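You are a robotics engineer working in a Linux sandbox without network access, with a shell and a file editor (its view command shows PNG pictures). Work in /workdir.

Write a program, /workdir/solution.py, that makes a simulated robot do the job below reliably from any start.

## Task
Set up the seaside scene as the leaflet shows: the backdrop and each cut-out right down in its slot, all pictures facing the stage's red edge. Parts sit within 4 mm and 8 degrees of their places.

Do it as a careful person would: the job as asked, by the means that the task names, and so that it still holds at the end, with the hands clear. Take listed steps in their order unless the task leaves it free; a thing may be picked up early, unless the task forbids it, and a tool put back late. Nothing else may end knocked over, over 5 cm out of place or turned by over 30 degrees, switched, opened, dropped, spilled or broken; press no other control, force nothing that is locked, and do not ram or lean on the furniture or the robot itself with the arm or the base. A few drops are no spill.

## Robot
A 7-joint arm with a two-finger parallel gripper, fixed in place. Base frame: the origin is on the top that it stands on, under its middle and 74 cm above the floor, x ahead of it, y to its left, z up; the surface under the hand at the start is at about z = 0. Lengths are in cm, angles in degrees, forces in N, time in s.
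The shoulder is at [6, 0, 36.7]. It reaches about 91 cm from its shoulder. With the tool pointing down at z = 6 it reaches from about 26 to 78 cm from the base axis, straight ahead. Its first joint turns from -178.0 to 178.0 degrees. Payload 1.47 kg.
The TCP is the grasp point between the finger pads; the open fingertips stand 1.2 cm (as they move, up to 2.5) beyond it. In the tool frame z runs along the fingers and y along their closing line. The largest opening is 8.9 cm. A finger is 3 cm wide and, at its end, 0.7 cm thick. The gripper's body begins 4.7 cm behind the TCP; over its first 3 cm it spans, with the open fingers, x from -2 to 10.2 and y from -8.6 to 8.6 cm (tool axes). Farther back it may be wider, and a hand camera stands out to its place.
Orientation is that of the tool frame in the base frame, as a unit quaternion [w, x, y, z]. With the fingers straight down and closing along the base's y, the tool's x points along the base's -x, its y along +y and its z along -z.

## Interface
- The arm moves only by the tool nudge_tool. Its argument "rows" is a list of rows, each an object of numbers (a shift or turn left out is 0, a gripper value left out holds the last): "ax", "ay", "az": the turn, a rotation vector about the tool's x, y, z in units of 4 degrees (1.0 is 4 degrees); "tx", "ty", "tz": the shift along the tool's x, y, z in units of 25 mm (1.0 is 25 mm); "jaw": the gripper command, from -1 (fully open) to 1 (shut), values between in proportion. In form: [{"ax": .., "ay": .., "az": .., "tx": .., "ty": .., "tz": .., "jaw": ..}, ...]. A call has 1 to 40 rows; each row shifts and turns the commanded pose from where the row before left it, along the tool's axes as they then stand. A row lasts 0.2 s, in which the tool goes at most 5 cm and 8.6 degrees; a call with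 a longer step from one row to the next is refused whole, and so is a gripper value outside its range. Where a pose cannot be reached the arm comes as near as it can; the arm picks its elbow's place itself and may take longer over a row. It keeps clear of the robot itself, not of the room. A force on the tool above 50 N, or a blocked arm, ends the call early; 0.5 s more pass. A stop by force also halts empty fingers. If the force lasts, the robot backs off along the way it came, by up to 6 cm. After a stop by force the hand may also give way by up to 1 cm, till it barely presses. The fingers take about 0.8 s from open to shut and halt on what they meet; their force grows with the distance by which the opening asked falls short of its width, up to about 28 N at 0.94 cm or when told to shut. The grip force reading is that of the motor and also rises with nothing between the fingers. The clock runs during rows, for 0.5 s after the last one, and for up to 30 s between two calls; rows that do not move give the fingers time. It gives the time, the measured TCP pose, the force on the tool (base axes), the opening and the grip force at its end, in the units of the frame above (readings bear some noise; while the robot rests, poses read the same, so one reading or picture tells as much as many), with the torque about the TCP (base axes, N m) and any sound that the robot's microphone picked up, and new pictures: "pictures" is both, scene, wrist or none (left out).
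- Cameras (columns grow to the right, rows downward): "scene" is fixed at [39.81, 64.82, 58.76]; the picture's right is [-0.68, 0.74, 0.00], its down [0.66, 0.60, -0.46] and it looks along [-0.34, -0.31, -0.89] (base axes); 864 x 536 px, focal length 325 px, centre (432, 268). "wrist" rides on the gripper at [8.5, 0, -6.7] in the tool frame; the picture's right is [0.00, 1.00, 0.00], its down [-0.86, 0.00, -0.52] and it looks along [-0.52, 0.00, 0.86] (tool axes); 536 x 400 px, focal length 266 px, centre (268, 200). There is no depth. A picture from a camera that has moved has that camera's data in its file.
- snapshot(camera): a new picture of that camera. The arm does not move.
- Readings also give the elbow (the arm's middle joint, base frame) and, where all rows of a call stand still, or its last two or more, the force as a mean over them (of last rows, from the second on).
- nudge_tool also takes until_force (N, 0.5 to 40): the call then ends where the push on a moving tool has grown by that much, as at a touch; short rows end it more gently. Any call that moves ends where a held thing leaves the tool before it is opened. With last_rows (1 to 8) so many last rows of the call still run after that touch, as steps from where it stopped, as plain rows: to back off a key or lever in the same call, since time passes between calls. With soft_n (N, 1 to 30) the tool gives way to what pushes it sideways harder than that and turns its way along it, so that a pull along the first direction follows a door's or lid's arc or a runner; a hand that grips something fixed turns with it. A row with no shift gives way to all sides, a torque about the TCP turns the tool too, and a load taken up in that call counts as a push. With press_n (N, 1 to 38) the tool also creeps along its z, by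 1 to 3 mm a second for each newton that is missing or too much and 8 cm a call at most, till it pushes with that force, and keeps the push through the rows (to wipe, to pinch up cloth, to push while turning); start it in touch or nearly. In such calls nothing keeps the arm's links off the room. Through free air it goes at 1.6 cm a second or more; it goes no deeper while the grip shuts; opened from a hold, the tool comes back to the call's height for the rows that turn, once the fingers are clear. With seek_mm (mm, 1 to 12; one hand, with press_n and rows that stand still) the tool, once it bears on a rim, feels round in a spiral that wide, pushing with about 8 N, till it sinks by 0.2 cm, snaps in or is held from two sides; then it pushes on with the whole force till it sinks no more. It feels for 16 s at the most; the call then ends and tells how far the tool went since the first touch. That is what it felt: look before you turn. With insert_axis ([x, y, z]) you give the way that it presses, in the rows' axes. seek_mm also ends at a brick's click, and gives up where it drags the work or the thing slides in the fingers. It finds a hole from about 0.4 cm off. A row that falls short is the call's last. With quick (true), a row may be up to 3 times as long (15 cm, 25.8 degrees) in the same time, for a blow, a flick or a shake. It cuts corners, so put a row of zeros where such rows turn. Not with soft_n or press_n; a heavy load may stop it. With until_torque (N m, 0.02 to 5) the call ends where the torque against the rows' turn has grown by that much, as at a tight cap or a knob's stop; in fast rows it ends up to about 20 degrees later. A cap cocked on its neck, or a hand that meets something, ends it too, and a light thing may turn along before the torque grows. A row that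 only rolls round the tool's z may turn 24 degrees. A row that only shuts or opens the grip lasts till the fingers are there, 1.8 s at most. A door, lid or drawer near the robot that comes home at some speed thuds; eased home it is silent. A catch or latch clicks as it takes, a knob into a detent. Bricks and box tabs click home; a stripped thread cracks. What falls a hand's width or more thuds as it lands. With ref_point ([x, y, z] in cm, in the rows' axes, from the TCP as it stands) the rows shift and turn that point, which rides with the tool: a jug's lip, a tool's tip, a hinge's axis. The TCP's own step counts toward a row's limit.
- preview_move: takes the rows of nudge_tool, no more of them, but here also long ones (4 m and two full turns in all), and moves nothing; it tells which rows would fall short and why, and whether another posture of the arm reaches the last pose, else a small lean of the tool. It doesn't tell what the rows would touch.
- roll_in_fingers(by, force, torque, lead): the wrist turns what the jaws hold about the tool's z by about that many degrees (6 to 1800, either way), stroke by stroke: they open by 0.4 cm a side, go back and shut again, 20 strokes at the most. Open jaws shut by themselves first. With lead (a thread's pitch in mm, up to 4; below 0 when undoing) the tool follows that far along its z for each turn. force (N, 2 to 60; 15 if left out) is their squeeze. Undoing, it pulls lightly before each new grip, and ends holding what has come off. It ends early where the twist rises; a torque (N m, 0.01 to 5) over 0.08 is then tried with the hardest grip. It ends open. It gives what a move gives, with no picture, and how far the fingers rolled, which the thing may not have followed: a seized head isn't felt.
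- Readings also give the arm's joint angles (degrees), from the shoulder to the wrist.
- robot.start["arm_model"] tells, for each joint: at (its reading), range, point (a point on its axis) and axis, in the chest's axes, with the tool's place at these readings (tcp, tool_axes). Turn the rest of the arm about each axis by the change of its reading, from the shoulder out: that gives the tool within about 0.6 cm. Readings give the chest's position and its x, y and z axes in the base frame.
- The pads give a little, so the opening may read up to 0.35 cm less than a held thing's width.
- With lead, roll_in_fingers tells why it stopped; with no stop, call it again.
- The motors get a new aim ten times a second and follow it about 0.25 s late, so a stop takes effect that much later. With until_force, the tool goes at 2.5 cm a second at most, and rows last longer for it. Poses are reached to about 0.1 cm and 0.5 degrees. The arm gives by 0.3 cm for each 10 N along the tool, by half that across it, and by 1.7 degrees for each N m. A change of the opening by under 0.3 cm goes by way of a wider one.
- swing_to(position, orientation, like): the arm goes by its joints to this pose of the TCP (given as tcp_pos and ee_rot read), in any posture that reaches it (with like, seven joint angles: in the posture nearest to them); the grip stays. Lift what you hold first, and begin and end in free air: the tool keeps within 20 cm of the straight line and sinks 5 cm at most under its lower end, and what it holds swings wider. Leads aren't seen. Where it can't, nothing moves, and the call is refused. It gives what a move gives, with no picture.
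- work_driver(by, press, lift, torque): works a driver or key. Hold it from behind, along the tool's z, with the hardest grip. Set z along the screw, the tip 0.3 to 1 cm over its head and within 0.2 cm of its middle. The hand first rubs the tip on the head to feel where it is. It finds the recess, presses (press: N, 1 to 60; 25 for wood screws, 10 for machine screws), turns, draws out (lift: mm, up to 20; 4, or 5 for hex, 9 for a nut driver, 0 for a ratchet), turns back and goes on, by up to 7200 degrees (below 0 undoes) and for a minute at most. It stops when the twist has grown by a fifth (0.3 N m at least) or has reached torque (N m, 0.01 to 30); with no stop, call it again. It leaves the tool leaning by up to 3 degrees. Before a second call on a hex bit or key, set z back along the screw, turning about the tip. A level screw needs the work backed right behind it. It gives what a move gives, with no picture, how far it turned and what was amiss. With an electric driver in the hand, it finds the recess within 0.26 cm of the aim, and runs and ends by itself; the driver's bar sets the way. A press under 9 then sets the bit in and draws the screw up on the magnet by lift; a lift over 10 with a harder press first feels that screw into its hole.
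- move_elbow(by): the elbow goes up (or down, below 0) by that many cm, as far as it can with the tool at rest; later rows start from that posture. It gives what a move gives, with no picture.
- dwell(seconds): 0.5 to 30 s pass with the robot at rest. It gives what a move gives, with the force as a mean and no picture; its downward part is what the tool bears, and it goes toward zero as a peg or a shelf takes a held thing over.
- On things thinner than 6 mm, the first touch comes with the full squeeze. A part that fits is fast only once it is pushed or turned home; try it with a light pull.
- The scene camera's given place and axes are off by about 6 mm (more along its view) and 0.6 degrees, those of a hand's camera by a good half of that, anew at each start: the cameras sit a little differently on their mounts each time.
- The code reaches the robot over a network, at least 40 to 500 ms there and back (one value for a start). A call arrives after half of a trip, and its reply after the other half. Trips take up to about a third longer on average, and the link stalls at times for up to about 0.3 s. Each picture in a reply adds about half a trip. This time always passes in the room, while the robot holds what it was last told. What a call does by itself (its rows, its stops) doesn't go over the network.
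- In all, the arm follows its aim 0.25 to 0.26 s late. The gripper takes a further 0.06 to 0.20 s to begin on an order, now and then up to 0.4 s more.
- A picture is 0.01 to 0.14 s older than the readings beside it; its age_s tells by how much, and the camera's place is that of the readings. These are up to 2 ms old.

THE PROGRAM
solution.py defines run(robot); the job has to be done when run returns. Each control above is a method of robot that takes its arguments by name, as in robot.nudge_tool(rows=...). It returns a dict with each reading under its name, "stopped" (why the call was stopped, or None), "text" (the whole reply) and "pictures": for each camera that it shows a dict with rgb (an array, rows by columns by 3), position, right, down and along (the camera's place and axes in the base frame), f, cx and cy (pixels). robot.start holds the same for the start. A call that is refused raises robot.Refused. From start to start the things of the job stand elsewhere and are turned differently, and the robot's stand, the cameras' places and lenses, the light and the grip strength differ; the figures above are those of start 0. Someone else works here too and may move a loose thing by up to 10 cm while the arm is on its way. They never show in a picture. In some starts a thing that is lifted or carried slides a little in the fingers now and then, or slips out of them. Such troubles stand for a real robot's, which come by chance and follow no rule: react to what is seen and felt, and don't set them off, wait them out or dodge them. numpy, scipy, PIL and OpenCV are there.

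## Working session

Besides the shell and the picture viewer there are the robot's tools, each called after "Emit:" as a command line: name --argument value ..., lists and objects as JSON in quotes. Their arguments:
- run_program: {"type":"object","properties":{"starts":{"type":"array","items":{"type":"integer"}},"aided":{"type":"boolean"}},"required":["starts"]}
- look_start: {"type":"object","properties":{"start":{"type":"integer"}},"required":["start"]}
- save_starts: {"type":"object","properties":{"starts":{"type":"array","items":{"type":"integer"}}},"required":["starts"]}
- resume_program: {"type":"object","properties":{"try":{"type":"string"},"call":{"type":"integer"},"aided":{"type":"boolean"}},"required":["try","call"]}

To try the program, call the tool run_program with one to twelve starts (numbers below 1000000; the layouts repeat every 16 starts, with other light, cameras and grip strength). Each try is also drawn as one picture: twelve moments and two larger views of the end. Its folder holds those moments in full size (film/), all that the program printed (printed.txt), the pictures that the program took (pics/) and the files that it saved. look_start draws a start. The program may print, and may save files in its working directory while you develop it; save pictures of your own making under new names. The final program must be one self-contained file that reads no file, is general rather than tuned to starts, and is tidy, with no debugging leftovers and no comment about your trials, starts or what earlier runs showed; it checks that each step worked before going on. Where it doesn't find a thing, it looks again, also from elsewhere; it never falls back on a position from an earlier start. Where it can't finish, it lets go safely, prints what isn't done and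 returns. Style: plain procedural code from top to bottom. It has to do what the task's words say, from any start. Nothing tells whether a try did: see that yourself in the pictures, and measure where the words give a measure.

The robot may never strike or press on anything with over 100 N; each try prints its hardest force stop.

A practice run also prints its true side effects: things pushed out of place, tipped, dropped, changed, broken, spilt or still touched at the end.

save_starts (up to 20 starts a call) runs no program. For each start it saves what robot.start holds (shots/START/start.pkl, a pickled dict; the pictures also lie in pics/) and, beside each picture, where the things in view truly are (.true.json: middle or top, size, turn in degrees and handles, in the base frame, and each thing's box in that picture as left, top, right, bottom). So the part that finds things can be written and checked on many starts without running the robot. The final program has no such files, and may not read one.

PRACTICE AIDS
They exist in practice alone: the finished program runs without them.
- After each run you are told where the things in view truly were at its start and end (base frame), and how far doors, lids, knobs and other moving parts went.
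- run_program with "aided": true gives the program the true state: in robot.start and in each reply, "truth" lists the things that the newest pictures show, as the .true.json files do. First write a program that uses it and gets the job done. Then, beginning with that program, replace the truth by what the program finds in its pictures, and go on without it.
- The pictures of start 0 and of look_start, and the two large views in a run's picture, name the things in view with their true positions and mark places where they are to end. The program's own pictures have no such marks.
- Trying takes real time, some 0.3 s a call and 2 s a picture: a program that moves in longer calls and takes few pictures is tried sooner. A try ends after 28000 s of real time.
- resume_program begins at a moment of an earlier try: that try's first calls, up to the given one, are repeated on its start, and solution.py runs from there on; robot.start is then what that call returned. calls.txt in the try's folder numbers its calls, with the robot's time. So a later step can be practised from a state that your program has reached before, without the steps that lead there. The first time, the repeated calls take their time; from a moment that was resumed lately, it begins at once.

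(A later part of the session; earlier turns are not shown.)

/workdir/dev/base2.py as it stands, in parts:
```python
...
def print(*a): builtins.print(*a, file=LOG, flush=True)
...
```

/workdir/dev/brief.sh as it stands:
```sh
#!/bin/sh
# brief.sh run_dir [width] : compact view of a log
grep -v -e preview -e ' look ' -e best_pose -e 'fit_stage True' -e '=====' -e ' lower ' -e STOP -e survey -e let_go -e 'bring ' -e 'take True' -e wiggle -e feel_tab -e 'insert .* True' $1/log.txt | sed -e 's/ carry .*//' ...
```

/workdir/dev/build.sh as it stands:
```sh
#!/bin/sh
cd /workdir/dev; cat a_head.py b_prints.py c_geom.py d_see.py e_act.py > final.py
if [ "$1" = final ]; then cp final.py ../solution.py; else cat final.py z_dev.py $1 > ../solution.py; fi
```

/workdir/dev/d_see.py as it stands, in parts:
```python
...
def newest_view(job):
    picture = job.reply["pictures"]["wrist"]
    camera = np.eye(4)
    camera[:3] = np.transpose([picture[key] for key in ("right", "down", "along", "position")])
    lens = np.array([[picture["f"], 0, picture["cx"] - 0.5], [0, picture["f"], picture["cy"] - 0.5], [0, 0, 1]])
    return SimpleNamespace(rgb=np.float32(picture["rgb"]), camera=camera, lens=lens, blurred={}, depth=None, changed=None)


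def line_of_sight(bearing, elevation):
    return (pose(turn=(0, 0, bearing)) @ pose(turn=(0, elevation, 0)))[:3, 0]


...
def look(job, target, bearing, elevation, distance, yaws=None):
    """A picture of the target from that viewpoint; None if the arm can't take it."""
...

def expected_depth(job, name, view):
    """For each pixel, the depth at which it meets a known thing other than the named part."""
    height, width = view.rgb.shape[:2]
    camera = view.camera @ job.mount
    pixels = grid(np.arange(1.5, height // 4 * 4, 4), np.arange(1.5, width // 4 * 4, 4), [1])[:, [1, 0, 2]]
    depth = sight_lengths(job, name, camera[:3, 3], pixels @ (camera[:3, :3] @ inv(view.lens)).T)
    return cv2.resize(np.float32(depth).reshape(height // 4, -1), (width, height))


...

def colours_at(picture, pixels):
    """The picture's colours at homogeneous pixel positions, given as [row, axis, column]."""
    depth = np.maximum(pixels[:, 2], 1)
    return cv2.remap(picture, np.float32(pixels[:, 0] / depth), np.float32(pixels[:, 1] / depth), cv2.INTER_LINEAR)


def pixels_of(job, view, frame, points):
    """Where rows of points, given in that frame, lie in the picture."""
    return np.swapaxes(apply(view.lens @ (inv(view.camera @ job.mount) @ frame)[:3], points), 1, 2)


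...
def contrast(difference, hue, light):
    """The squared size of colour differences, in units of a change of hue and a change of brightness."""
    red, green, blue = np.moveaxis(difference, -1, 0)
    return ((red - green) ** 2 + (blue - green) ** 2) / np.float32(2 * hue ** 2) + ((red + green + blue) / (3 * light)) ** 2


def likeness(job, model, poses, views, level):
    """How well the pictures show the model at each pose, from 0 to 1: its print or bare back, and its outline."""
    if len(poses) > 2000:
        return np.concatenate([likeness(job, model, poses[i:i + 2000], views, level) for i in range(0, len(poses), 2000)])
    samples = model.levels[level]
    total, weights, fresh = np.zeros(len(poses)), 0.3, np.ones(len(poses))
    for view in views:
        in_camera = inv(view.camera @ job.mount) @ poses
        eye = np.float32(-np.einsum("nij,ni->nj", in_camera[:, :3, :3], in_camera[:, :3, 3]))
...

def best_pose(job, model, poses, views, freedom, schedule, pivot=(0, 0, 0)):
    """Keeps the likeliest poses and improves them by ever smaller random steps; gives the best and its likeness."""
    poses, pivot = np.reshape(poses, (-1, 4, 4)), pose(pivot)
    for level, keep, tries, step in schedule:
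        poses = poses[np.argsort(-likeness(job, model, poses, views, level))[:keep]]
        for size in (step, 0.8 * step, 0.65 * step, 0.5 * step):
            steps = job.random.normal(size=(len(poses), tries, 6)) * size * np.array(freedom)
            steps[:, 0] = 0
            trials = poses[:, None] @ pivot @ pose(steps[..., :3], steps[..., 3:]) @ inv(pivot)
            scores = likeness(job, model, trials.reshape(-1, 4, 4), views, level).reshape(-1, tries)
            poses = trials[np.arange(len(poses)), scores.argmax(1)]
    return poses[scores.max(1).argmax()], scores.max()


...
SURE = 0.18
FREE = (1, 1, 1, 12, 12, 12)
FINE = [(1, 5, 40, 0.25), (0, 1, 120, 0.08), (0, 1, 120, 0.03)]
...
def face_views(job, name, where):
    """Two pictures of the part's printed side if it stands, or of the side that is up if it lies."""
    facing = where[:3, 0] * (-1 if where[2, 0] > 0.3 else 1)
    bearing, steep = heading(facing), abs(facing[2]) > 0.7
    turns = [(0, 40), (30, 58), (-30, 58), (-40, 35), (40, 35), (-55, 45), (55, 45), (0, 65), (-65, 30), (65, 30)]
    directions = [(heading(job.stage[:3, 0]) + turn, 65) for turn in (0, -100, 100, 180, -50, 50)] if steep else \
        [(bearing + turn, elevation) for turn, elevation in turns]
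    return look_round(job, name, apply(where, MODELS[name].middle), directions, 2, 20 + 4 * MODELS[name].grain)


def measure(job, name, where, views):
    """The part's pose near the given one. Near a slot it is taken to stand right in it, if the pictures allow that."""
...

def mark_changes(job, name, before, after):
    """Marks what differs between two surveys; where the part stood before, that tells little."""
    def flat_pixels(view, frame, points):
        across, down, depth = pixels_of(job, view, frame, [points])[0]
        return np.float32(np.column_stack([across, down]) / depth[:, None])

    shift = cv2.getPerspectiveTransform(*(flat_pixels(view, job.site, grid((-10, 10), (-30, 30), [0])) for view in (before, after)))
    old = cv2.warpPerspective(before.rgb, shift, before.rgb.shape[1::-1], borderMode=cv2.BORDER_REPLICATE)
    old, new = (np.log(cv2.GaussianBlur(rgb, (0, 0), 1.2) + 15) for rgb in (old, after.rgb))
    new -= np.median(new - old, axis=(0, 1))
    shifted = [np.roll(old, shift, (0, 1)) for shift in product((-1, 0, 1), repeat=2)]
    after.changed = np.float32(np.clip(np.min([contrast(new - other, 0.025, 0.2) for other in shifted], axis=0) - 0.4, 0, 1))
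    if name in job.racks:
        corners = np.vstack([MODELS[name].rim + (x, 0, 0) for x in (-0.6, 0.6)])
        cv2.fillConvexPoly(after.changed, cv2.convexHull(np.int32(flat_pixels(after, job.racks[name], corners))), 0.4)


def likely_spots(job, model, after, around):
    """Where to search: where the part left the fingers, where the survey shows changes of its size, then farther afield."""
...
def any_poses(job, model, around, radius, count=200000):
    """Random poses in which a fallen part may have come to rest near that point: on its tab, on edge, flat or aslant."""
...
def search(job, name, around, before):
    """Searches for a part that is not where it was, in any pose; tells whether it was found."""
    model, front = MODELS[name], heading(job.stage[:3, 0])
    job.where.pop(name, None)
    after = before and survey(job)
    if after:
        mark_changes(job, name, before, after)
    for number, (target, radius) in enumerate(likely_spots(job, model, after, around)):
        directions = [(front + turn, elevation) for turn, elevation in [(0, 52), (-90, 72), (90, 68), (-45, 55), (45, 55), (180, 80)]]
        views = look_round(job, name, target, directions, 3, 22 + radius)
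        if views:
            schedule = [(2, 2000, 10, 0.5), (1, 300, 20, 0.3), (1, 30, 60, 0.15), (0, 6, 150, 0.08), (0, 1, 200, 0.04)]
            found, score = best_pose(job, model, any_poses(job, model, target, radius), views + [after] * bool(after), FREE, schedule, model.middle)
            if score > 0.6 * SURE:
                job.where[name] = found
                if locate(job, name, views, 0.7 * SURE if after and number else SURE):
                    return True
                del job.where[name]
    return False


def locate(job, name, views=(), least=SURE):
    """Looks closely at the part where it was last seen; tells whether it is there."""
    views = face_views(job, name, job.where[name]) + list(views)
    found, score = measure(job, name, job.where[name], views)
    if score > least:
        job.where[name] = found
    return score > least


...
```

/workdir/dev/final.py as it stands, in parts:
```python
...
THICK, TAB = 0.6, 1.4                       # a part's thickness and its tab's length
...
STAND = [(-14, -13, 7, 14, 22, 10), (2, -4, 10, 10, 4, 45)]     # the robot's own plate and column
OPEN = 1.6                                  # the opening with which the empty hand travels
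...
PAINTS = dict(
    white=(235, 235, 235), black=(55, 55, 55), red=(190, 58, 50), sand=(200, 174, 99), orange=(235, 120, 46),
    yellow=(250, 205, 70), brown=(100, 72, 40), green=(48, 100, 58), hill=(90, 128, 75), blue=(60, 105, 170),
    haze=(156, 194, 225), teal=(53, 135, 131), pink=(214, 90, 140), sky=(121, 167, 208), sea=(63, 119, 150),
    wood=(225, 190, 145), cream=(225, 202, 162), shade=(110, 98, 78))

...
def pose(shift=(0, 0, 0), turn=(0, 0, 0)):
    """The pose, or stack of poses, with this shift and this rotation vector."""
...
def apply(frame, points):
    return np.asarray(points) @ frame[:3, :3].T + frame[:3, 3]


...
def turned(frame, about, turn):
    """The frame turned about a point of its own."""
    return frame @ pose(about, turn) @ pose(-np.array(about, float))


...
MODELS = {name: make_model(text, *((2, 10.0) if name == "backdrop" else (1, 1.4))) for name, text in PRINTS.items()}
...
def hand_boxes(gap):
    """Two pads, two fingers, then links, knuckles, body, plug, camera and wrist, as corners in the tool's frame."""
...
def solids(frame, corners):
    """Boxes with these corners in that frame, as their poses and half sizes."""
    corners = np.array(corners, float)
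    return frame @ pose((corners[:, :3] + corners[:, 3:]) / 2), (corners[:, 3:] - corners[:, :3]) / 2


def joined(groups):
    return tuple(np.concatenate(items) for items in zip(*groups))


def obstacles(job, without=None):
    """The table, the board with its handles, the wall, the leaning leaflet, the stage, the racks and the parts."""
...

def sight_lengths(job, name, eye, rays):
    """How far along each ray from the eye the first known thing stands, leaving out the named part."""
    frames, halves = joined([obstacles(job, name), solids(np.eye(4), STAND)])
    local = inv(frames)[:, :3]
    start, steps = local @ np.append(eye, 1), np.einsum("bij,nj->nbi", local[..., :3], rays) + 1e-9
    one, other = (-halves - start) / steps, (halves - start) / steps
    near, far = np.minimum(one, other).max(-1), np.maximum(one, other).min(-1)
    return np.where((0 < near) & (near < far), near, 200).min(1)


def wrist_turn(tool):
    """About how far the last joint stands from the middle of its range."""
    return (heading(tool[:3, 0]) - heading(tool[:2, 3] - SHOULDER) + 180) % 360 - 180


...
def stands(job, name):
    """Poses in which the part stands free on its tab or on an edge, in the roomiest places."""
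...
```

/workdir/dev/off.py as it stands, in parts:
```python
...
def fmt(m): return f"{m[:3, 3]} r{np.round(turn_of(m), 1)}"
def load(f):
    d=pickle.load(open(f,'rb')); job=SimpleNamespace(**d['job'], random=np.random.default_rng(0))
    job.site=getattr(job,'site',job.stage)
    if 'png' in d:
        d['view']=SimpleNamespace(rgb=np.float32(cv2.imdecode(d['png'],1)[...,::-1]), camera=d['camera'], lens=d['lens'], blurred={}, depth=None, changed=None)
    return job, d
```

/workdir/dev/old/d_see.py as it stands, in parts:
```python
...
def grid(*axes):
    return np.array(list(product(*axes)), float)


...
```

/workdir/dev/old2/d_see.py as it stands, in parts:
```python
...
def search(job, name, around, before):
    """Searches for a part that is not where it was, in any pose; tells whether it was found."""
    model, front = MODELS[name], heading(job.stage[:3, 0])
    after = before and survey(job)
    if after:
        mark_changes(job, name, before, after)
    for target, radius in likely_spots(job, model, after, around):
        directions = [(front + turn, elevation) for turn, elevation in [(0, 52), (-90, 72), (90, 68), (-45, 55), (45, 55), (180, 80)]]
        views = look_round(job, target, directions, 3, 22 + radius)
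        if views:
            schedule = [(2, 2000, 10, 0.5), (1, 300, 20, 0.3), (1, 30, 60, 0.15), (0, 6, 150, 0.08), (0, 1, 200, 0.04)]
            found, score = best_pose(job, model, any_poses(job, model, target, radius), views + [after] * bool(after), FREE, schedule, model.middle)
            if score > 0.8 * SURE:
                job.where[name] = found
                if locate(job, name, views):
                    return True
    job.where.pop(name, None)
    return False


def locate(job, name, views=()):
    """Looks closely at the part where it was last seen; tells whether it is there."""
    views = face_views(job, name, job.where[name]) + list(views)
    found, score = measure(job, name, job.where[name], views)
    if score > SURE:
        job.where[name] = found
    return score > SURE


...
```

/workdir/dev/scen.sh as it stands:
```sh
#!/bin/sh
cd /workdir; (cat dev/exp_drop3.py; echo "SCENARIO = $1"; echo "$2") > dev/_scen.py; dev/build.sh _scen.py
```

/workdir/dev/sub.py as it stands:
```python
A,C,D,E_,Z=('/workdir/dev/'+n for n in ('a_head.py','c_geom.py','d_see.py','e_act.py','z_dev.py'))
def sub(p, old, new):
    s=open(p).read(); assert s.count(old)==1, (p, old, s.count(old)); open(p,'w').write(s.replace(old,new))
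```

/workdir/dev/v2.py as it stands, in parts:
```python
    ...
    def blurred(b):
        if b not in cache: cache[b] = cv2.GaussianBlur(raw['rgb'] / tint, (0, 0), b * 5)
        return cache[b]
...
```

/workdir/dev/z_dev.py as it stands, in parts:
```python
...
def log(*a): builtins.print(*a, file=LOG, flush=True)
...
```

```bash
cd /workdir; cp dev/d_see.py /tmp/d_see_before_mask.py; cat > /tmp/ed.py <<'E'
from sub import *
sub(A, 'wood=(225, 190, 145)', 'wood=(236, 190, 141)')
s=open(C).read(); i=s.index('def sight_lengths'); j=s.index('def wrist_turn')
open(C,'w').write(s[:i]+'''def sight_lengths(eye, rays, fixed):
    """How far along each ray from the eye the first of the boxes stands."""
    local = inv(fixed[0])[:, :3]
    start, steps = local @ np.append(eye, 1), np.einsum("bij,nj->nbi", local[..., :3], rays) + 1e-9
    one, other = (-fixed[1] - start) / steps, (fixed[1] - start) / steps
    near, far = np.minimum(one, other).max(-1), np.maximum(one, other).min(-1)
    return np.where((0 < near) & (near < far), near, 200).min(1)


'''+s[j:])
sub(D, '''    return SimpleNamespace(rgb=np.float32(picture["rgb"]), camera=camera, lens=lens, blurred={}, depth=None, changed=None)''',
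'''    rgb = np.float32(picture["rgb"])
    return SimpleNamespace(rgb=rgb, camera=camera, lens=lens, depth=np.full_like(rgb[..., 0], 200), blurred={}, changed=None)''')
s=open(D).read(); i=s.index('def expected_depth'); j=s.index('def colours_at')
s=s[:i]+'''def screens(job, name):
    """What may hide the named part."""
    return joined([obstacles(job, name), solids(np.eye(4), STAND)])


def add_depth(job, name, view):
    """Notes for each pixel the depth at which it meets the fingers or a known thing other than the named part."""
    height, width = view.depth.shape
    camera, fingers = view.camera @ job.mount, solids(view.camera @ inv(job.camera), hand_boxes(OPEN)[:5])
    pixels = grid(np.arange(1.5, height // 4 * 4, 4), np.arange(1.5, width // 4 * 4, 4), [1])[:, [1, 0, 2]]
    depth = sight_lengths(camera[:3, 3], pixels @ (camera[:3, :3] @ inv(view.lens)).T, joined([screens(job, name), fingers]))
    view.depth = cv2.resize(np.float32(depth).reshape(height // 4, -1), (width, height))


def look_round(job, name, target, directions, count, distance):
    """Pictures of the target from the first few of these bearings and elevations that the arm can take, open views first."""
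    def is_blocked(direction):
        sight = line_of_sight(*direction)
        return sight_lengths(target - (0, 0, 1.5) - distance * sight, [sight], screens(job, name))[0] < distance - 3

    views = []
    for direction in sorted(directions, key=is_blocked):
        view = look(job, target, *direction, distance) or look(job, target, *direction, distance + 8)
        if view:
            add_depth(job, name, view)
            views.append(view)
        if len(views) == count:
            break
    return views


'''+s[j:]
i=s.index('def likeness'); j=s.index('def best_pose')
s=s[:i]+'''def average(values, weights):
    return np.einsum("ij...,ij->i...", values, weights / (weights.sum(1, keepdims=True) + np.float32(0.01)))


def compare(job, model, view, level, to_pixels, eye):
    """For poses of the model before one camera: how well the picture shows its print or bare back and its outline,
    what share of it is in open sight, and what share lies where the picture is marked as changed."""
    samples, face = model.levels[level], np.sign(eye[:, :1]) * THICK / 2
    if samples.blur not in view.blurred:
        view.blurred[samples.blur] = np.dstack([cv2.GaussianBlur(view.rgb, (0, 0), 5 * samples.blur) / job.tint, view.depth])

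    def sampled(points, plane, slack):
        pixels = to_pixels[..., 1:3] @ points.T + to_pixels[..., 3:] + to_pixels[..., :1] * plane[:, None]
        values = colours_at(view.blurred[samples.blur], pixels)
        return values[..., :3], np.clip(4 * (values[..., 3] - pixels[:, 2] + slack), 0, 1), pixels

    found, shown, pixels = sampled(samples.points, face, 0)
    wanted = np.where(face[:, None] < 0, samples.colours, np.float32(PAINTS["wood"]))
    found = found * (average(wanted, shown).mean(1) / (average(found, shown).mean(1) + 1))[:, None, None]
    paint = average(1 / (1 + contrast(found - wanted, np.where(face < 0, 22, 10), 55)), shown)
    found, wanted = (colours - average(colours, shown)[:, None] for colours in (found, wanted))
    apart, *spreads = (average(contrast(colours, 22, 55), shown) for colours in (found - wanted, found, wanted))
    pattern = np.where(face[:, 0] < 0, np.maximum(1 - apart / (sum(spreads) + 1e-3), 0), 0.7 / (1 + 3 * apart / model.grain ** 2))
    wall_shows = eye[:, 1:] @ samples.normals.T > (samples.rim * samples.normals).sum(1)
    plane, step = np.where(wall_shows, -face, face), np.float32(0.8 * samples.blur) * samples.normals
    (inner, _, _), (outer, rim_shown, _) = (sampled(rim, plane, 1) for rim in (samples.rim - step, samples.rim + step))
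    edge = average(1 - 1 / (1 + contrast(np.log((inner + 8) / (outer + 8)), 0.06, 0.25)), rim_shown)
    doubt = 0.15 * (1 + level)
    changed = 1 if view.changed is None else colours_at(view.changed, pixels).mean(1)
    return np.sqrt(paint) * edge * (doubt + (1 - doubt) * pattern), shown.mean(1), changed


def likeness(job, model, poses, views, level):
    """How well the pictures show the model at each pose, from 0 to 1. A picture counts less where it shows little of it."""
    if len(poses) > 2000:
        return np.concatenate([likeness(job, model, poses[i:i + 2000], views, level) for i in range(0, len(poses), 2000)])
    total, weights, fresh = np.zeros(len(poses)), np.full(len(poses), 0.3), np.ones(len(poses))
    for view in views:
        in_camera = inv(view.camera @ job.mount) @ poses
        eye = np.float32(-np.einsum("nij,ni->nj", in_camera[:, :3, :3], in_camera[:, :3, 3]))
        right, down, depth = (in_camera[:, :3] @ np.append(model.middle, 1)).T
        facing = np.clip(3 * abs(eye[:, 0]) / norm(eye - model.middle, axis=1) - 0.4, 0, 1)
        seen = (abs(right) < depth) & (abs(down) < 0.75 * depth) & ((facing > 0) | (view.changed is not None))
        if seen.any():
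            score, shown, changed = compare(job, model, view, level, np.float32(view.lens @ in_camera[seen, :3]), eye[seen])
            weight = facing[seen] * np.clip(2 * shown - 0.8, 0, 1)
            total[seen] += weight * score
            weights[seen] += weight
            fresh[seen] *= 0.15 + 0.85 * changed
    return fresh * total / weights


'''+s[j:]
open(D,'w').write(s)
sub(D, '''        mark_changes(job, name, before, after)
''', '''        add_depth(job, name, after)
        mark_changes(job, name, before, after)
''')
sub(D, 'directions, 3, 22 + radius)', 'directions, 3, 14 + 8 * model.grain + radius)')
sub(D, '2, 20 + 4 * MODELS[name].grain)', '2, 16 + 8 * MODELS[name].grain)')
E
dev/py /tmp/ed.py; sed -i 's/depth=None, changed=None/depth=np.full((400,536),200,np.float32), changed=None/' dev/off.py; dev/build.sh
cat > /tmp/t.py <<'E'
from off import *
R='runs/023_start5/view_%04d.pkl'
name='backdrop'; model=MODELS[name]
job,d=load(R%65); job.where.pop(name,None)
T=pose((37,50.7,6.1),(0,0,-2))@pose(turn=(0,-47,0))@pose((0,0,-(model.height-TAB)/2))
V={n:load(R%n)[1]['view'] for n in (35,65,69,72,75,85,88,91,94,98,101,104,107,119,122,125,128,131)}
for n,v in V.items(): add_depth(job,name,v)
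T,s=best_pose(job,model,T,[V[65],V[91],V[131]],FREE,FINE,model.middle); print(fmt(T),s)
for n,v in V.items(): print(n,[round(float(likeness(job,model,T[None],[v],l)[0]),3) for l in (0,1,2)])
ims=[]
for n in (128,131,65):
    v=V[n]; im=np.uint8(v.rgb).copy(); e=cv2.Canny(np.uint8(np.clip(v.depth*6,0,255)),10,20)>0; im[e]=(255,0,0)
    p=pixels_of(job,v,T,[model.rim+(0.3,0,0)])[0]
    for u in (p[:2]/p[2]).T: cv2.circle(im,np.int32(u),1,(0,255,0))
    ims.append(im)
cv2.imwrite('/tmp/a.png',np.hstack(ims)[...,::-1])
E
dev/py /tmp/t.py
```

```text
[41.24 50.5   2.22] r[ -0.7 -46.8  -2.2] 0.41175060199968744
35 [0.013, 0.017, 0.017]
65 [0.286, 0.331, 0.432]
69 [0.312, 0.383, 0.46]
72 [0.384, 0.425, 0.458]
75 [0.362, 0.4, 0.495]
85 [0.0, 0.0, 0.0]
88 [0.321, 0.387, 0.453]
91 [0.379, 0.416, 0.457]
94 [0.234, 0.29, 0.331]
98 [0.328, 0.383, 0.417]
101 [0.318, 0.359, 0.426]
104 [0.37, 0.426, 0.448]
107 [0.357, 0.406, 0.466]
119 [0.0, 0.0, 0.0]
122 [0.332, 0.341, 0.401]
125 [0.38, 0.408, 0.471]
128 [0.362, 0.408, 0.461]
131 [0.38, 0.436, 0.512]
```

View /tmp/a.png

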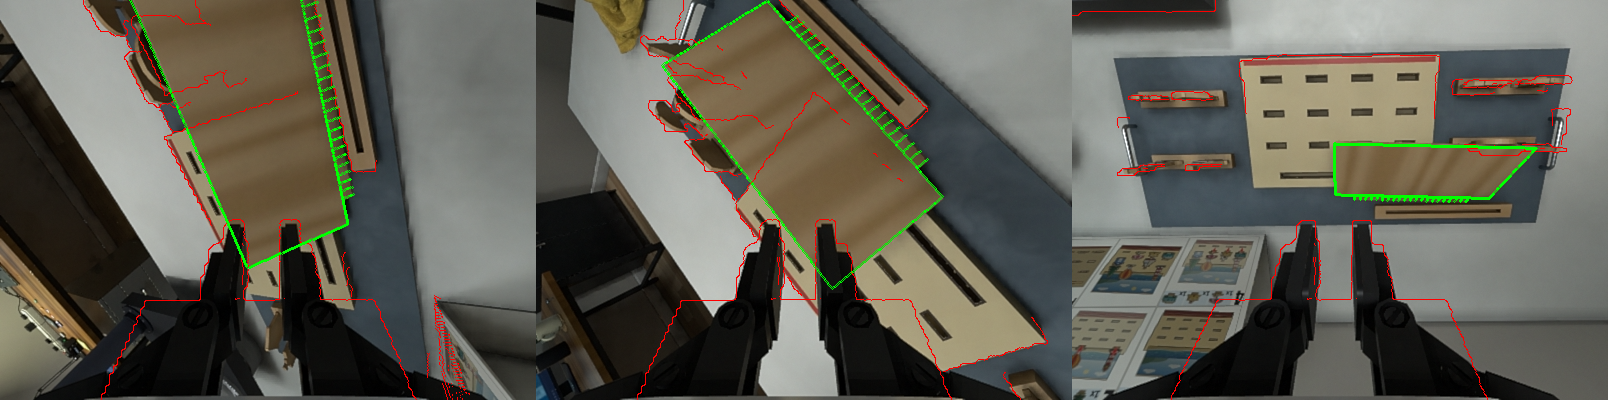

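```bash
cd /workdir; cat >> /tmp/t.py <<'E'
for vs in [(65,69,72,75),(65,88,91,85),(128,131)]:
    vs=[V[n] for n in vs]
    a=best_pose(job,model,T,vs,FREE,FINE,model.middle)
    Fl=[turned(T,(0,0,z),(180,0,0)) for z in (6.5,6.1,5.8)]
    b=best_pose(job,model,Fl,vs,FREE,FINE+FINE,model.middle); print(round(a[1],3),round(b[1],3))
E
dev/py /tmp/t.py | tail -3
```

```text
0.418 0.3
0.395 0.277
0.429 0.303
```

```bash
cd /workdir; cat > dev/ev_search.py <<'E'
from off import *
import re
def truth(d,name): return next(t for n,t in d['truth'].items() if name in n)
def cases(run):
    ids=sorted(int(f[-8:-4]) for f in glob.glob(f'/workdir/runs/{run}/view_*.pkl')); last=lambda n: max(i for i in ids if i<=n)
    looks=[]; name=None; out=[]
    for l in open(f'/workdir/runs/{run}/log.txt'):
        if l.startswith('====='): name=l[6:].strip(); surveys=[]
        m=re.match(r'\[(\d+) t\d+ (\d+)s\] (\w+) (.*)',l)
        if not m or not name: continue
        n,dt,kind,rest=int(m[1]),int(m[2]),m[3],m[4]
        if kind=='look' and ' e88 d44 tcp' in l or kind=='survey' and not (surveys and n-surveys[-1]<2): surveys.append(last(n)); looks=[]
        elif kind=='look' and 'tcp' in l: looks.append((last(n),np.array(re.match(r'\[(.*?)\]',rest)[1].split(),float)))
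        elif kind=='best_pose':
            if dt>=4 and looks and len(surveys)>1: out.append(SimpleNamespace(name=name,before=surveys[0],after=surveys[-1],views=[i for i,_ in looks][-3:],target=looks[-1][1]))
            looks=[]
    return out
def view(run,n): return load(f'/workdir/runs/{run}/view_{n:04d}.pkl')
if __name__=='__main__':
  for run in sys.argv[2:]:
    count={}
    for c in cases(run):
        count[c.name]=count.get(c.name,0)+1
        if count[c.name]>int(sys.argv[1]): continue
        job,d=view(run,c.views[-1]); T=truth(d,c.name); model=MODELS[c.name]
        job.where.pop(c.name,None)
        before,after=view(run,c.before)[1]['view'],view(run,c.after)[1]['view']
        mark_changes(job,c.name,before,after)
        vs=[view(run,n)[1]['view'] for n in c.views]
        for v in vs+[after]: add_depth(job,c.name,v)
        t=time.time(); job.random=np.random.default_rng(1)
        schedule = [(2, 2000, 10, 0.5), (1, 300, 20, 0.3), (1, 30, 60, 0.15), (0, 6, 150, 0.08), (0, 1, 200, 0.04)]
        f,s=best_pose(job,model,any_poses(job,model,c.target,6*model.grain),vs+[after],FREE,schedule,model.middle)
        s2=measure(job,c.name,f,vs)[1]
        m=apply(f,(0,0,(model.height-TAB)/2))
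        print(f"{run} {c.views[0]} {c.name[:8]} off {norm((c.target-T['centre'])[:2]):.0f} | {s:.3f} {s2:.3f} err {norm(m-T['centre']):.1f} tilt {np.degrees(np.arccos(f[2,2])):.0f}/{T['tilt']} {'back' if f[2,0]>0.2 else ''} {time.time()-t:.0f}s",flush=True)
E
export OMP_NUM_THREADS=1 OPENBLAS_NUM_THREADS=1; (timeout 560 dev/py dev/ev_search.py 4 019_start0 023_start2 > /tmp/o1 2>&1 &  timeout 560 dev/py dev/ev_search.py 3 023_start5 021_start2 019_start5 020_start5 > /tmp/o2 2>&1; wait); cat /tmp/o1 /tmp/o2
```

```text
019_start0 77 backdrop off 21 | 0.080 0.093 err 22.3 tilt 173/6  15s
019_start0 86 backdrop off 22 | 0.070 0.067 err 34.6 tilt 48/6  14s
019_start0 98 backdrop off 26 | 0.109 0.164 err 4.7 tilt 14/6 back 13s
019_start0 107 backdrop off 6 | 0.433 0.435 err 0.6 tilt 7/6  14s
019_start0 232 pine tre off 23 | 0.041 0.055 err 17.7 tilt 10/107  18s
019_start0 244 pine tre off 2 | 0.333 0.333 err 0.5 tilt 107/107  14s
019_start0 322 balloon off 21 | 0.058 0.142 err 0.7 tilt 28/85 back 17s
019_start0 331 balloon off 15 | 0.033 0.051 err 13.9 tilt 107/85 back 16s
019_start0 340 balloon off 31 | 0.061 0.092 err 30.6 tilt 62/85 back 19s
019_start0 349 balloon off 26 | 0.038 0.049 err 24.2 tilt 132/85  18s
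019_start0 1326 sailing  off 2 | 0.257 0.257 err 0.2 tilt 107/109  14s
019_start0 1354 sailing  off 31 | 0.042 0.051 err 29.5 tilt 114/109 back 18s
019_start0 1364 sailing  off 53 | 0.049 0.064 err 49.8 tilt 70/109  21s
019_start0 1389 sailing  off 30 | 0.064 0.064 err 27.9 tilt 10/109  19s
019_start0 1695 sandcast off 1 | 0.367 0.366 err 0.1 tilt 1/0  16s
019_start0 2022 camper v off 1 | 0.398 0.401 err 2.2 tilt 43/43  16s
023_start2 71 backdrop off 7 | 0.420 0.439 err 0.1 tilt 49/49 back 19s
023_start5 69 backdrop off 10 | 0.417 0.435 err 0.1 tilt 47/47 back 19s
023_start5 85 backdrop off 12 | 0.393 0.405 err 0.1 tilt 47/47 back 17s
023_start5 101 backdrop off 1 | 0.408 0.423 err 0.1 tilt 46/47 back 17s
021_start2 78 pine tre off 2 | 0.276 0.311 err 0.2 tilt 91/90 back 17s
021_start2 245 balloon off 3 | 0.573 0.609 err 0.1 tilt 92/90  18s
021_start2 390 camper v off 2 | 0.396 0.410 err 0.1 tilt 102/100 back 16s
019_start5 77 backdrop off 5 | 0.406 0.496 err 0.1 tilt 2/0  13s
019_start5 176 pine tre off 1 | 0.420 0.425 err 0.2 tilt 1/0  13s
019_start5 395 balloon off 2 | 0.498 0.544 err 0.1 tilt 94/90  21s
019_start5 1506 sailing  off 33 | 0.124 0.128 err 30.7 tilt 104/0 back 19s
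019_start5 1541 sailing  off 49 | 0.093 0.093 err 48.8 tilt 71/0 back 12s
019_start5 1550 sailing  off 19 | 0.105 0.141 err 12.7 tilt 4/0  15s
019_start5 2003 camper v off 2 | 0.344 0.392 err 0.4 tilt 42/43  21s
```

```bash
cd /workdir; cat > /tmp/ed.py <<'E'
from sub import *
sub(D, 'for number, (target, radius) in enumerate(likely_spots(job, model, after, around)):', 'for target, radius in likely_spots(job, model, after, around):')
sub(D, 'if locate(job, name, views, 0.7 * SURE if after and number else SURE):', 'if locate(job, name, views):')
sub(D, 'def locate(job, name, views=(), least=SURE):', 'def locate(job, name, views=()):')
sub(D, '''    if score > least:
        job.where[name] = found
    return score > least''', '''    if score > SURE:
        job.where[name] = found
    return score > SURE''')
E
dev/py /tmp/ed.py; dev/scen.sh "{'backdrop': ('move', None)}"; for s in 2 3; do dev/brief.sh runs/023_start$s 170 | sed -e 's/backdrop //' | sed -n '/DROP/,$p'; done
```

```text
DROP move at [ 8. 0.03 15.69] gap 0.01
[65 t89 12s] locate False [39.02 61.01 8.6 ] [14.95 18.08 -0.6 ] | true [31.9, 51.1, 6.0] y-92.0 t49 f1.0
[85 t128 19s] locate True [31.87 50.99 5.9 ] [12.28 7.85 -1.27] r[ -1.1 -49.4 -2.2] | true [31.9, 51.1, 6.0] y-92.0 t49 f1.0
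[85 t128 53s] search True around [31.89 42.89 21.69] | true [31.9, 51.1, 6.0] y-92.0 t49 f1.0
[90 t135 1s] plan 1 goals grip [ 0 0 11.8] kind [ 0 -90 0] w 0.6 t49 depth 1.4 goal [ 8. 0 0.]
[113 t179 14s] push_in depth 1.40 of 1.4 gap 0.59
[125 t195 9s] is_seated True | true [32.0, 43.1, 9.1] y-90.0 t0 f1.9
RESULT True
DROP move at [ 8.6 1.41 15.77] gap 0.01
[65 t82 10s] locate False [39.11 45.98 8.53] [15.05 18.03 -0.6 ] | true [36.9, 41.3, 8.3] y-90.0 t0 f1.1
[83 t116 15s] locate True [37.11 41.23 8.06] [13.09 13.33 -1.06] r[ 0.2 -0.2 0 ] | true [36.9, 41.3, 8.3] y-90.0 t0 f1.1
[83 t116 45s] search True around [32.67 29.31 21.61] | true [36.9, 41.3, 8.3] y-90.0 t0 f1.1
[88 t121 1s] plan 1 goals grip [ 0 0 11.8] kind [ 0 -90 0] w 0.6 t0 depth 1.4 goal [8. 0 0.]
[106 t150 16s] push_in depth 1.47 of 1.4 gap 0.6
[118 t165 8s] is_seated True | true [32.0, 28.1, 9.1] y-90.0 t0 f1.9
RESULT True
```

Emit:
run_program --starts '[4,5,6,7,8,9]' --aided true

```text
start 4: the program ran to its end; ended at 234 s after 133 calls; force stops 0; side effects: none; picture: runs/024_start4/film.png
truly, at the start (base frame, cm): seaside backdrop middle [39.0, 61.0, 8.5], turned -90.0 degrees; lighthouse cut-out middle [29.5, 14.0, 6.8], turned -90.0 degrees; balloon cut-out middle [27.5, 64.5, 6.7], turned -90.0 degrees; pine tree cut-out middle [27.5, 72.0, 6.4], turned -90.0 degrees; sailing boat cut-out middle [29.5, 21.6, 5.5], turned -90.0 degrees; beach hut cut-out middle [19.5, 21.5, 5.0], turned -90.0 degrees; camper van cut-out middle [18.5, 64.5, 4.1], turned -90.0 degrees; sandcastle cut-out middle [19.5, 14.0, 4.2], turned -90.0 degrees; parasol cut-out middle [18.5, 72.0, 4.7], turned -90.0 degrees; seaside scene leaflet middle [54.5, 3.3, 13.3], turned -91.0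 degrees; slotted stage middle [24.0, 43.0, 2.2], turned -90.0 degrees; cut-out board middle [27.5, 43.0, 2.1], turned -90.0 degrees
truly, at the end (base frame, cm): seaside backdrop middle [32.0, 43.1, 9.1], turned -90.0 degrees; lighthouse cut-out middle [29.5, 14.0, 6.8], turned -90.0 degrees; balloon cut-out middle [27.1, 64.5, 6.7], turned -90.0 degrees; pine tree cut-out middle [27.5, 72.0, 6.4], turned -90.0 degrees; sailing boat cut-out middle [29.5, 21.6, 5.5], turned -90.0 degrees; beach hut cut-out middle [19.5, 21.5, 5.0], turned -90.0 degrees; camper van cut-out middle [18.5, 64.5, 4.1], turned -90.0 degrees; sandcastle cut-out middle [19.5, 14.0, 4.2], turned -90.0 degrees; parasol cut-out middle [18.5, 72.0, 4.7], turned -90.0 degrees; slotted stage middle [24.0, 43.0, 2.2], turned -90.0 degrees; cut-out board middle [27.5, 43.0, 2.1], turned -90.0 degrees
Not done: pine tree, balloon, lighthouse, beach hut, sailing boat, sandcastle, parasol, camper van

start 5: the program ran to its end; ended at 199 s after 125 calls; force stops 0; side effects: none; picture: runs/024_start5/film.png
truly, at the start (base frame, cm): seaside backdrop middle [44.0, 56.0, 8.5], turned -90.0 degrees; lighthouse cut-out middle [34.5, 9.0, 6.8], turned -90.0 degrees; balloon cut-out middle [32.5, 59.5, 6.7], turned -90.0 degrees; pine tree cut-out middle [32.5, 67.0, 6.4], turned -90.0 degrees; sailing boat cut-out middle [34.5, 16.6, 5.5], turned -90.0 degrees; beach hut cut-out middle [24.5, 16.5, 5.0], turned -90.0 degrees; camper van cut-out middle [23.5, 59.5, 4.1], turned -90.0 degrees; sandcastle cut-out middle [24.5, 9.0, 4.2], turned -90.0 degrees; parasol cut-out middle [23.5, 67.0, 4.7], turned -90.0 degrees; slotted stage middle [29.0, 38.0, 2.2], turned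 -90.0 degrees; cut-out board middle [32.5, 38.0, 2.1], turned -90.0 degrees; seaside scene leaflet middle [58.5, 2.3, 13.3], turned -90.0 degrees
truly, at the end (base frame, cm): seaside backdrop middle [37.0, 38.0, 9.1], turned -90.0 degrees; lighthouse cut-out middle [34.5, 9.0, 6.8], turned -90.0 degrees; balloon cut-out middle [32.1, 59.5, 6.7], turned -90.0 degrees; pine tree cut-out middle [32.1, 67.1, 6.4], turned -90.0 degrees; sailing boat cut-out middle [34.5, 16.6, 5.5], turned -90.0 degrees; beach hut cut-out middle [24.5, 16.5, 5.0], turned -90.0 degrees; camper van cut-out middle [23.5, 59.5, 4.1], turned -90.0 degrees; sandcastle cut-out middle [24.5, 9.0, 4.2], turned -90.0 degrees; parasol cut-out middle [23.5, 67.0, 4.7], turned -90.0 degrees; slotted stage middle [29.0, 38.0, 2.2], turned -90.0 degrees; cut-out board middle [32.5, 38.0, 2.1], turned -90.0 degrees
Not done: pine tree, balloon, lighthouse, beach hut, sailing boat, sandcastle, parasol, camper van

start 6: the program ran to its end; ended at 180 s after 108 calls; force stops 0; side effects: none; picture: runs/024_start6/film.png
truly, at the start (base frame, cm): seaside backdrop middle [39.0, 61.0, 8.5], turned -90.0 degrees; lighthouse cut-out middle [29.5, 14.0, 6.8], turned -90.0 degrees; balloon cut-out middle [27.5, 64.5, 6.7], turned -90.0 degrees; pine tree cut-out middle [27.5, 72.0, 6.4], turned -90.0 degrees; sailing boat cut-out middle [29.5, 21.6, 5.5], turned -90.0 degrees; beach hut cut-out middle [19.5, 21.5, 5.0], turned -90.0 degrees; camper van cut-out middle [18.5, 64.5, 4.1], turned -90.0 degrees; sandcastle cut-out middle [19.5, 14.0, 4.2], turned -90.0 degrees; parasol cut-out middle [18.5, 72.0, 4.7], turned -90.0 degrees; cut-out board middle [27.5, 43.0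, 2.1], turned -90.0 degrees; slotted stage middle [24.0, 43.0, 2.2], turned -90.0 degrees; seaside scene leaflet middle [54.4, 8.2, 13.3], turned -89.0 degrees
truly, at the end (base frame, cm): seaside backdrop middle [32.0, 43.0, 9.1], turned -90.0 degrees; lighthouse cut-out middle [29.5, 14.0, 6.8], turned -90.0 degrees; balloon cut-out middle [27.5, 64.5, 6.7], turned -90.0 degrees; pine tree cut-out middle [27.5, 72.0, 6.4], turned -90.0 degrees; sailing boat cut-out middle [29.5, 21.6, 5.5], turned -90.0 degrees; beach hut cut-out middle [19.5, 21.5, 5.0], turned -90.0 degrees; camper van cut-out middle [18.5, 64.5, 4.1], turned -90.0 degrees; sandcastle cut-out middle [19.5, 14.0, 4.2], turned -90.0 degrees; parasol cut-out middle [18.5, 72.0, 4.7], turned -90.0 degrees; slotted stage middle [24.0, 43.0, 2.2], turned -90.0 degrees; cut-out board middle [27.5, 43.0, 2.1], turned -90.0 degrees
Not done: pine tree, balloon, lighthouse, beach hut, sailing boat, sandcastle, parasol, camper van

start 7: the program ran to its end; ended at 214 s after 124 calls; force stops 0; side effects: none; picture: runs/024_start7/film.png
truly, at the start (base frame, cm): seaside backdrop middle [44.0, 56.0, 8.5], turned -90.0 degrees; lighthouse cut-out middle [34.5, 9.0, 6.8], turned -90.0 degrees; balloon cut-out middle [32.5, 59.5, 6.7], turned -90.0 degrees; pine tree cut-out middle [32.5, 67.0, 6.4], turned -90.0 degrees; sailing boat cut-out middle [34.5, 16.6, 5.5], turned -90.0 degrees; beach hut cut-out middle [24.5, 16.5, 5.0], turned -90.0 degrees; camper van cut-out middle [23.5, 59.5, 4.1], turned -90.0 degrees; sandcastle cut-out middle [24.5, 9.0, 4.2], turned -90.0 degrees; parasol cut-out middle [23.5, 67.0, 4.7], turned -90.0 degrees; slotted stage middle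 [29.0, 38.0, 2.2], turned -90.0 degrees; cut-out board middle [32.5, 38.0, 2.1], turned -90.0 degrees
truly, at the end (base frame, cm): seaside backdrop middle [37.0, 38.0, 9.1], turned -90.0 degrees; lighthouse cut-out middle [34.5, 9.0, 6.8], turned -90.0 degrees; balloon cut-out middle [32.1, 59.5, 6.7], turned -90.0 degrees; pine tree cut-out middle [32.1, 67.0, 6.4], turned -90.0 degrees; sailing boat cut-out middle [34.5, 16.6, 5.5], turned -90.0 degrees; beach hut cut-out middle [24.5, 16.5, 5.0], turned -90.0 degrees; camper van cut-out middle [23.5, 59.5, 4.1], turned -90.0 degrees; sandcastle cut-out middle [24.5, 9.0, 4.2], turned -90.0 degrees; parasol cut-out middle [23.5, 67.0, 4.7], turned -90.0 degrees; slotted stage middle [29.0, 38.0, 2.2], turned -90.0 degrees; cut-out board middle [32.5, 38.0, 2.1], turned -90.0 degrees
Not done: pine tree, balloon, lighthouse, beach hut, sailing boat, sandcastle, parasol, camper van

start 8: the program ran to its end; ended at 461 s after 335 calls; force stops 0; side effects: none; picture: runs/024_start8/film.png
truly, at the start (base frame, cm): seaside backdrop middle [39.0, 61.0, 8.5], turned -90.0 degrees; lighthouse cut-out middle [29.5, 14.0, 6.8], turned -90.0 degrees; balloon cut-out middle [27.5, 64.5, 6.7], turned -90.0 degrees; pine tree cut-out middle [27.5, 72.0, 6.4], turned -90.0 degrees; sailing boat cut-out middle [29.5, 21.6, 5.5], turned -90.0 degrees; beach hut cut-out middle [19.5, 21.5, 5.0], turned -90.0 degrees; camper van cut-out middle [18.5, 64.5, 4.1], turned -90.0 degrees; sandcastle cut-out middle [19.5, 14.0, 4.2], turned -90.0 degrees; parasol cut-out middle [18.5, 72.0, 4.7], turned -90.0 degrees; slotted stage middle [24.0, 43.0, 2.2], turned -90.0 degrees; cut-out board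 middle [27.5, 43.0, 2.1], turned -90.0 degrees
truly, at the end (base frame, cm): seaside backdrop middle [24.5, 47.6, 3.6], turned -90.0 degrees; lighthouse cut-out middle [29.5, 14.0, 6.8], turned -90.0 degrees; balloon cut-out middle [27.5, 64.5, 6.7], turned -90.0 degrees; pine tree cut-out middle [27.5, 72.0, 6.4], turned -90.0 degrees; sailing boat cut-out middle [29.5, 21.6, 5.5], turned -90.0 degrees; beach hut cut-out middle [19.5, 21.5, 5.0], turned -90.0 degrees; camper van cut-out middle [18.5, 64.5, 4.1], turned -90.0 degrees; sandcastle cut-out middle [19.5, 14.0, 4.2], turned -90.0 degrees; parasol cut-out middle [18.5, 72.0, 4.7], turned -90.0 degrees; slotted stage middle [24.0, 43.0, 2.2], turned -90.0 degrees; cut-out board middle [27.5, 43.0, 2.1], turned -90.0 degrees
Not done: backdrop, pine tree, balloon, lighthouse, beach hut, sailing boat, sandcastle, parasol, camper van

start 9: the program ran to its end; ended at 210 s after 116 calls; force stops 0; side effects: none; picture: runs/024_start9/film.png
truly, at the start (base frame, cm): seaside backdrop middle [39.0, 61.0, 8.5], turned -90.0 degrees; lighthouse cut-out middle [29.5, 14.0, 6.8], turned -90.0 degrees; balloon cut-out middle [27.5, 64.5, 6.7], turned -90.0 degrees; pine tree cut-out middle [27.5, 72.0, 6.4], turned -90.0 degrees; sailing boat cut-out middle [29.5, 21.6, 5.5], turned -90.0 degrees; beach hut cut-out middle [19.5, 21.5, 5.0], turned -90.0 degrees; camper van cut-out middle [18.5, 64.5, 4.1], turned -90.0 degrees; sandcastle cut-out middle [19.5, 14.0, 4.2], turned -90.0 degrees; parasol cut-out middle [18.5, 72.0, 4.7], turned -90.0 degrees; slotted stage middle [24.0, 43.0, 2.2], turned -90.0 degrees; cut-out board middle [27.5, 43.0, 2.1], turned -90.0 degrees
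truly, at the end (base frame, cm): seaside backdrop middle [32.0, 43.1, 9.1], turned -90.0 degrees; lighthouse cut-out middle [29.5, 14.0, 6.8], turned -90.0 degrees; balloon cut-out middle [27.5, 64.5, 6.7], turned -90.0 degrees; pine tree cut-out middle [27.5, 72.0, 6.4], turned -90.0 degrees; sailing boat cut-out middle [29.5, 21.6, 5.5], turned -90.0 degrees; beach hut cut-out middle [19.5, 21.5, 5.0], turned -90.0 degrees; camper van cut-out middle [18.5, 64.5, 4.1], turned -90.0 degrees; sandcastle cut-out middle [19.5, 14.0, 4.2], turned -90.0 degrees; parasol cut-out middle [18.5, 72.0, 4.7], turned -90.0 degrees; slotted stage middle [24.0, 43.0, 2.2], turned -90.0 degrees; cut-out board middle [27.5, 43.0, 2.1], turned -90.0 degrees
Not done: pine tree, balloon, lighthouse, beach hut, sailing boat, sandcastle, parasol, camper van
```

```bash
cd /workdir; grep -h DROP runs/024*/log.txt; dev/brief.sh runs/024_start8 190 | sed -e 's/backdrop //' | sed -n '/DROP/,$p' | awk '{k=$0; sub(/^\[[^]]*\] /,"",k); if (k==p) c++; else {if (c) print "   x" c; c=0; print}; p=k}' | head -50
```

```text
DROP backdrop move at [ 8.17 -0.06 15.65] gap 0.01
DROP backdrop move at [11.33  8.48 15.75] gap 0.0
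DROP backdrop move at [11.33  8.54 15.79] gap 0.04
DROP backdrop move at [10.58  6.37 15.72] gap 0.0
DROP backdrop move at [ 7.99 -0.09 15.72] gap 0.02
DROP backdrop move at [ 8.41  1.23 15.71] gap 0.0
DROP move at [ 7.99 -0.09 15.72] gap 0.02
[65 t84 11s] locate False [39.08 61.19 8.31] [15.17 17.99 -0.84] r[-0.1 -0.1 0 ] | true [25.4, 46.4, 3.6] y-89.0 t90 f3.3
[84 t124 30s] locate True [25.34 46.56 3.62] [7.15 3.56 0.2 ] r[ 0.5 -89.3 1.1] | true [25.4, 46.4, 3.6] y-89.0 t90 f3.3
[84 t124 70s] search True around [32.05 42.98 21.71] | true [25.4, 46.4, 3.6] y-89.0 t90 f3.3
[87 t134 7s] plan 1 goals NONE
[87 t134 6s] plan 4 goals NONE
[87 t134 0s] plan 9 goals NONE
[87 t134 6s] plan 12 goals NONE
[87 t134 5s] plan 1 goals NONE
[87 t134 4s] plan 4 goals NONE
[87 t134 5s] plan 1 goals NONE
[87 t134 6s] plan 4 goals NONE
[89 t134 18s] plan 1 goals grip [0 13.39 13.57] kind [-12 -90 31] w 0.6 t58 depth 1.4 goal [ 8. 0 0.]
[91 t134 2s] plan 1 goals grip [0 2.7 12.55] kind [ 0 -90 37] w 0.6 t52 depth 1.4 goal [ 8. 0 0.]
[91 t134 6s] plan 1 goals NONE
[91 t134 5s] plan 4 goals NONE
[91 t134 6s] plan 1 goals NONE
[91 t134 4s] plan 4 goals NONE
[93 t134 13s] plan 1 goals grip [ 0 0 11.8] kind [ 0 -90 31] w 0.6 t58 depth 1.4 goal [ 8. 0 0.]
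[99 t201 13s] drag True [3.13 4.7 0.2 ] r[ 0.5 -89.3 1.1]
[105 t208 11s] locate True [21.51 46.78 3.58] [3.27 3.69 0.89] r[ 0 -96.5 -0.1] | true [24.8, 46.7, 3.6] y-91.0 t90 f3.3
[108 t215 4s] plan 1 goals NONE
[108 t215 4s] plan 4 goals NONE
[108 t215 0s] plan 9 goals NONE
[108 t215 4s] plan 12 goals NONE
[108 t215 4s] plan 1 goals NONE
[108 t215 3s] plan 4 goals NONE
[124 t215 29s] plan 1 goals NONE
[140 t215 18s] plan 4 goals NONE
[140 t215 5s] plan 1 goals NONE
[140 t215 5s] plan 4 goals NONE
[164 t215 39s] plan 1 goals NONE
[188 t215 26s] plan 4 goals NONE
[202 t215 16s] plan 1 goals NONE
[216 t215 15s] plan 4 goals NONE
[216 t215 3s] plan 1 goals NONE
[216 t215 4s] plan 4 goals NONE
[216 t215 4s] plan 1 goals NONE
[216 t215 5s] plan 4 goals NONE
[232 t215 29s] plan 1 goals NONE
[248 t215 19s] plan 4 goals NONE
[272 t215 28s] plan 1 goals NONE
[296 t215 30s] plan 4 goals NONE
[296 t215 3s] plan 1 goals NONE
[296 t215 5s] plan 4 goals NONE
[296 t215 5s] plan 1 goals NONE
[296 t215 5s] plan 4 goals NONE
[303 t358 28s] drag True [3.26 4.68 0.89] r[ 0 -96.5 -0.1]
[309 t364 9s] locate True [21.12 47.49 3.81] [2.79 4.54 1.61] r[ 0.6 -101.4 1.8] | true [24.8, 47.5, 3.6] y-91.0 t90 f3.3
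[312 t370 2s] plan 1 goals NONE
```

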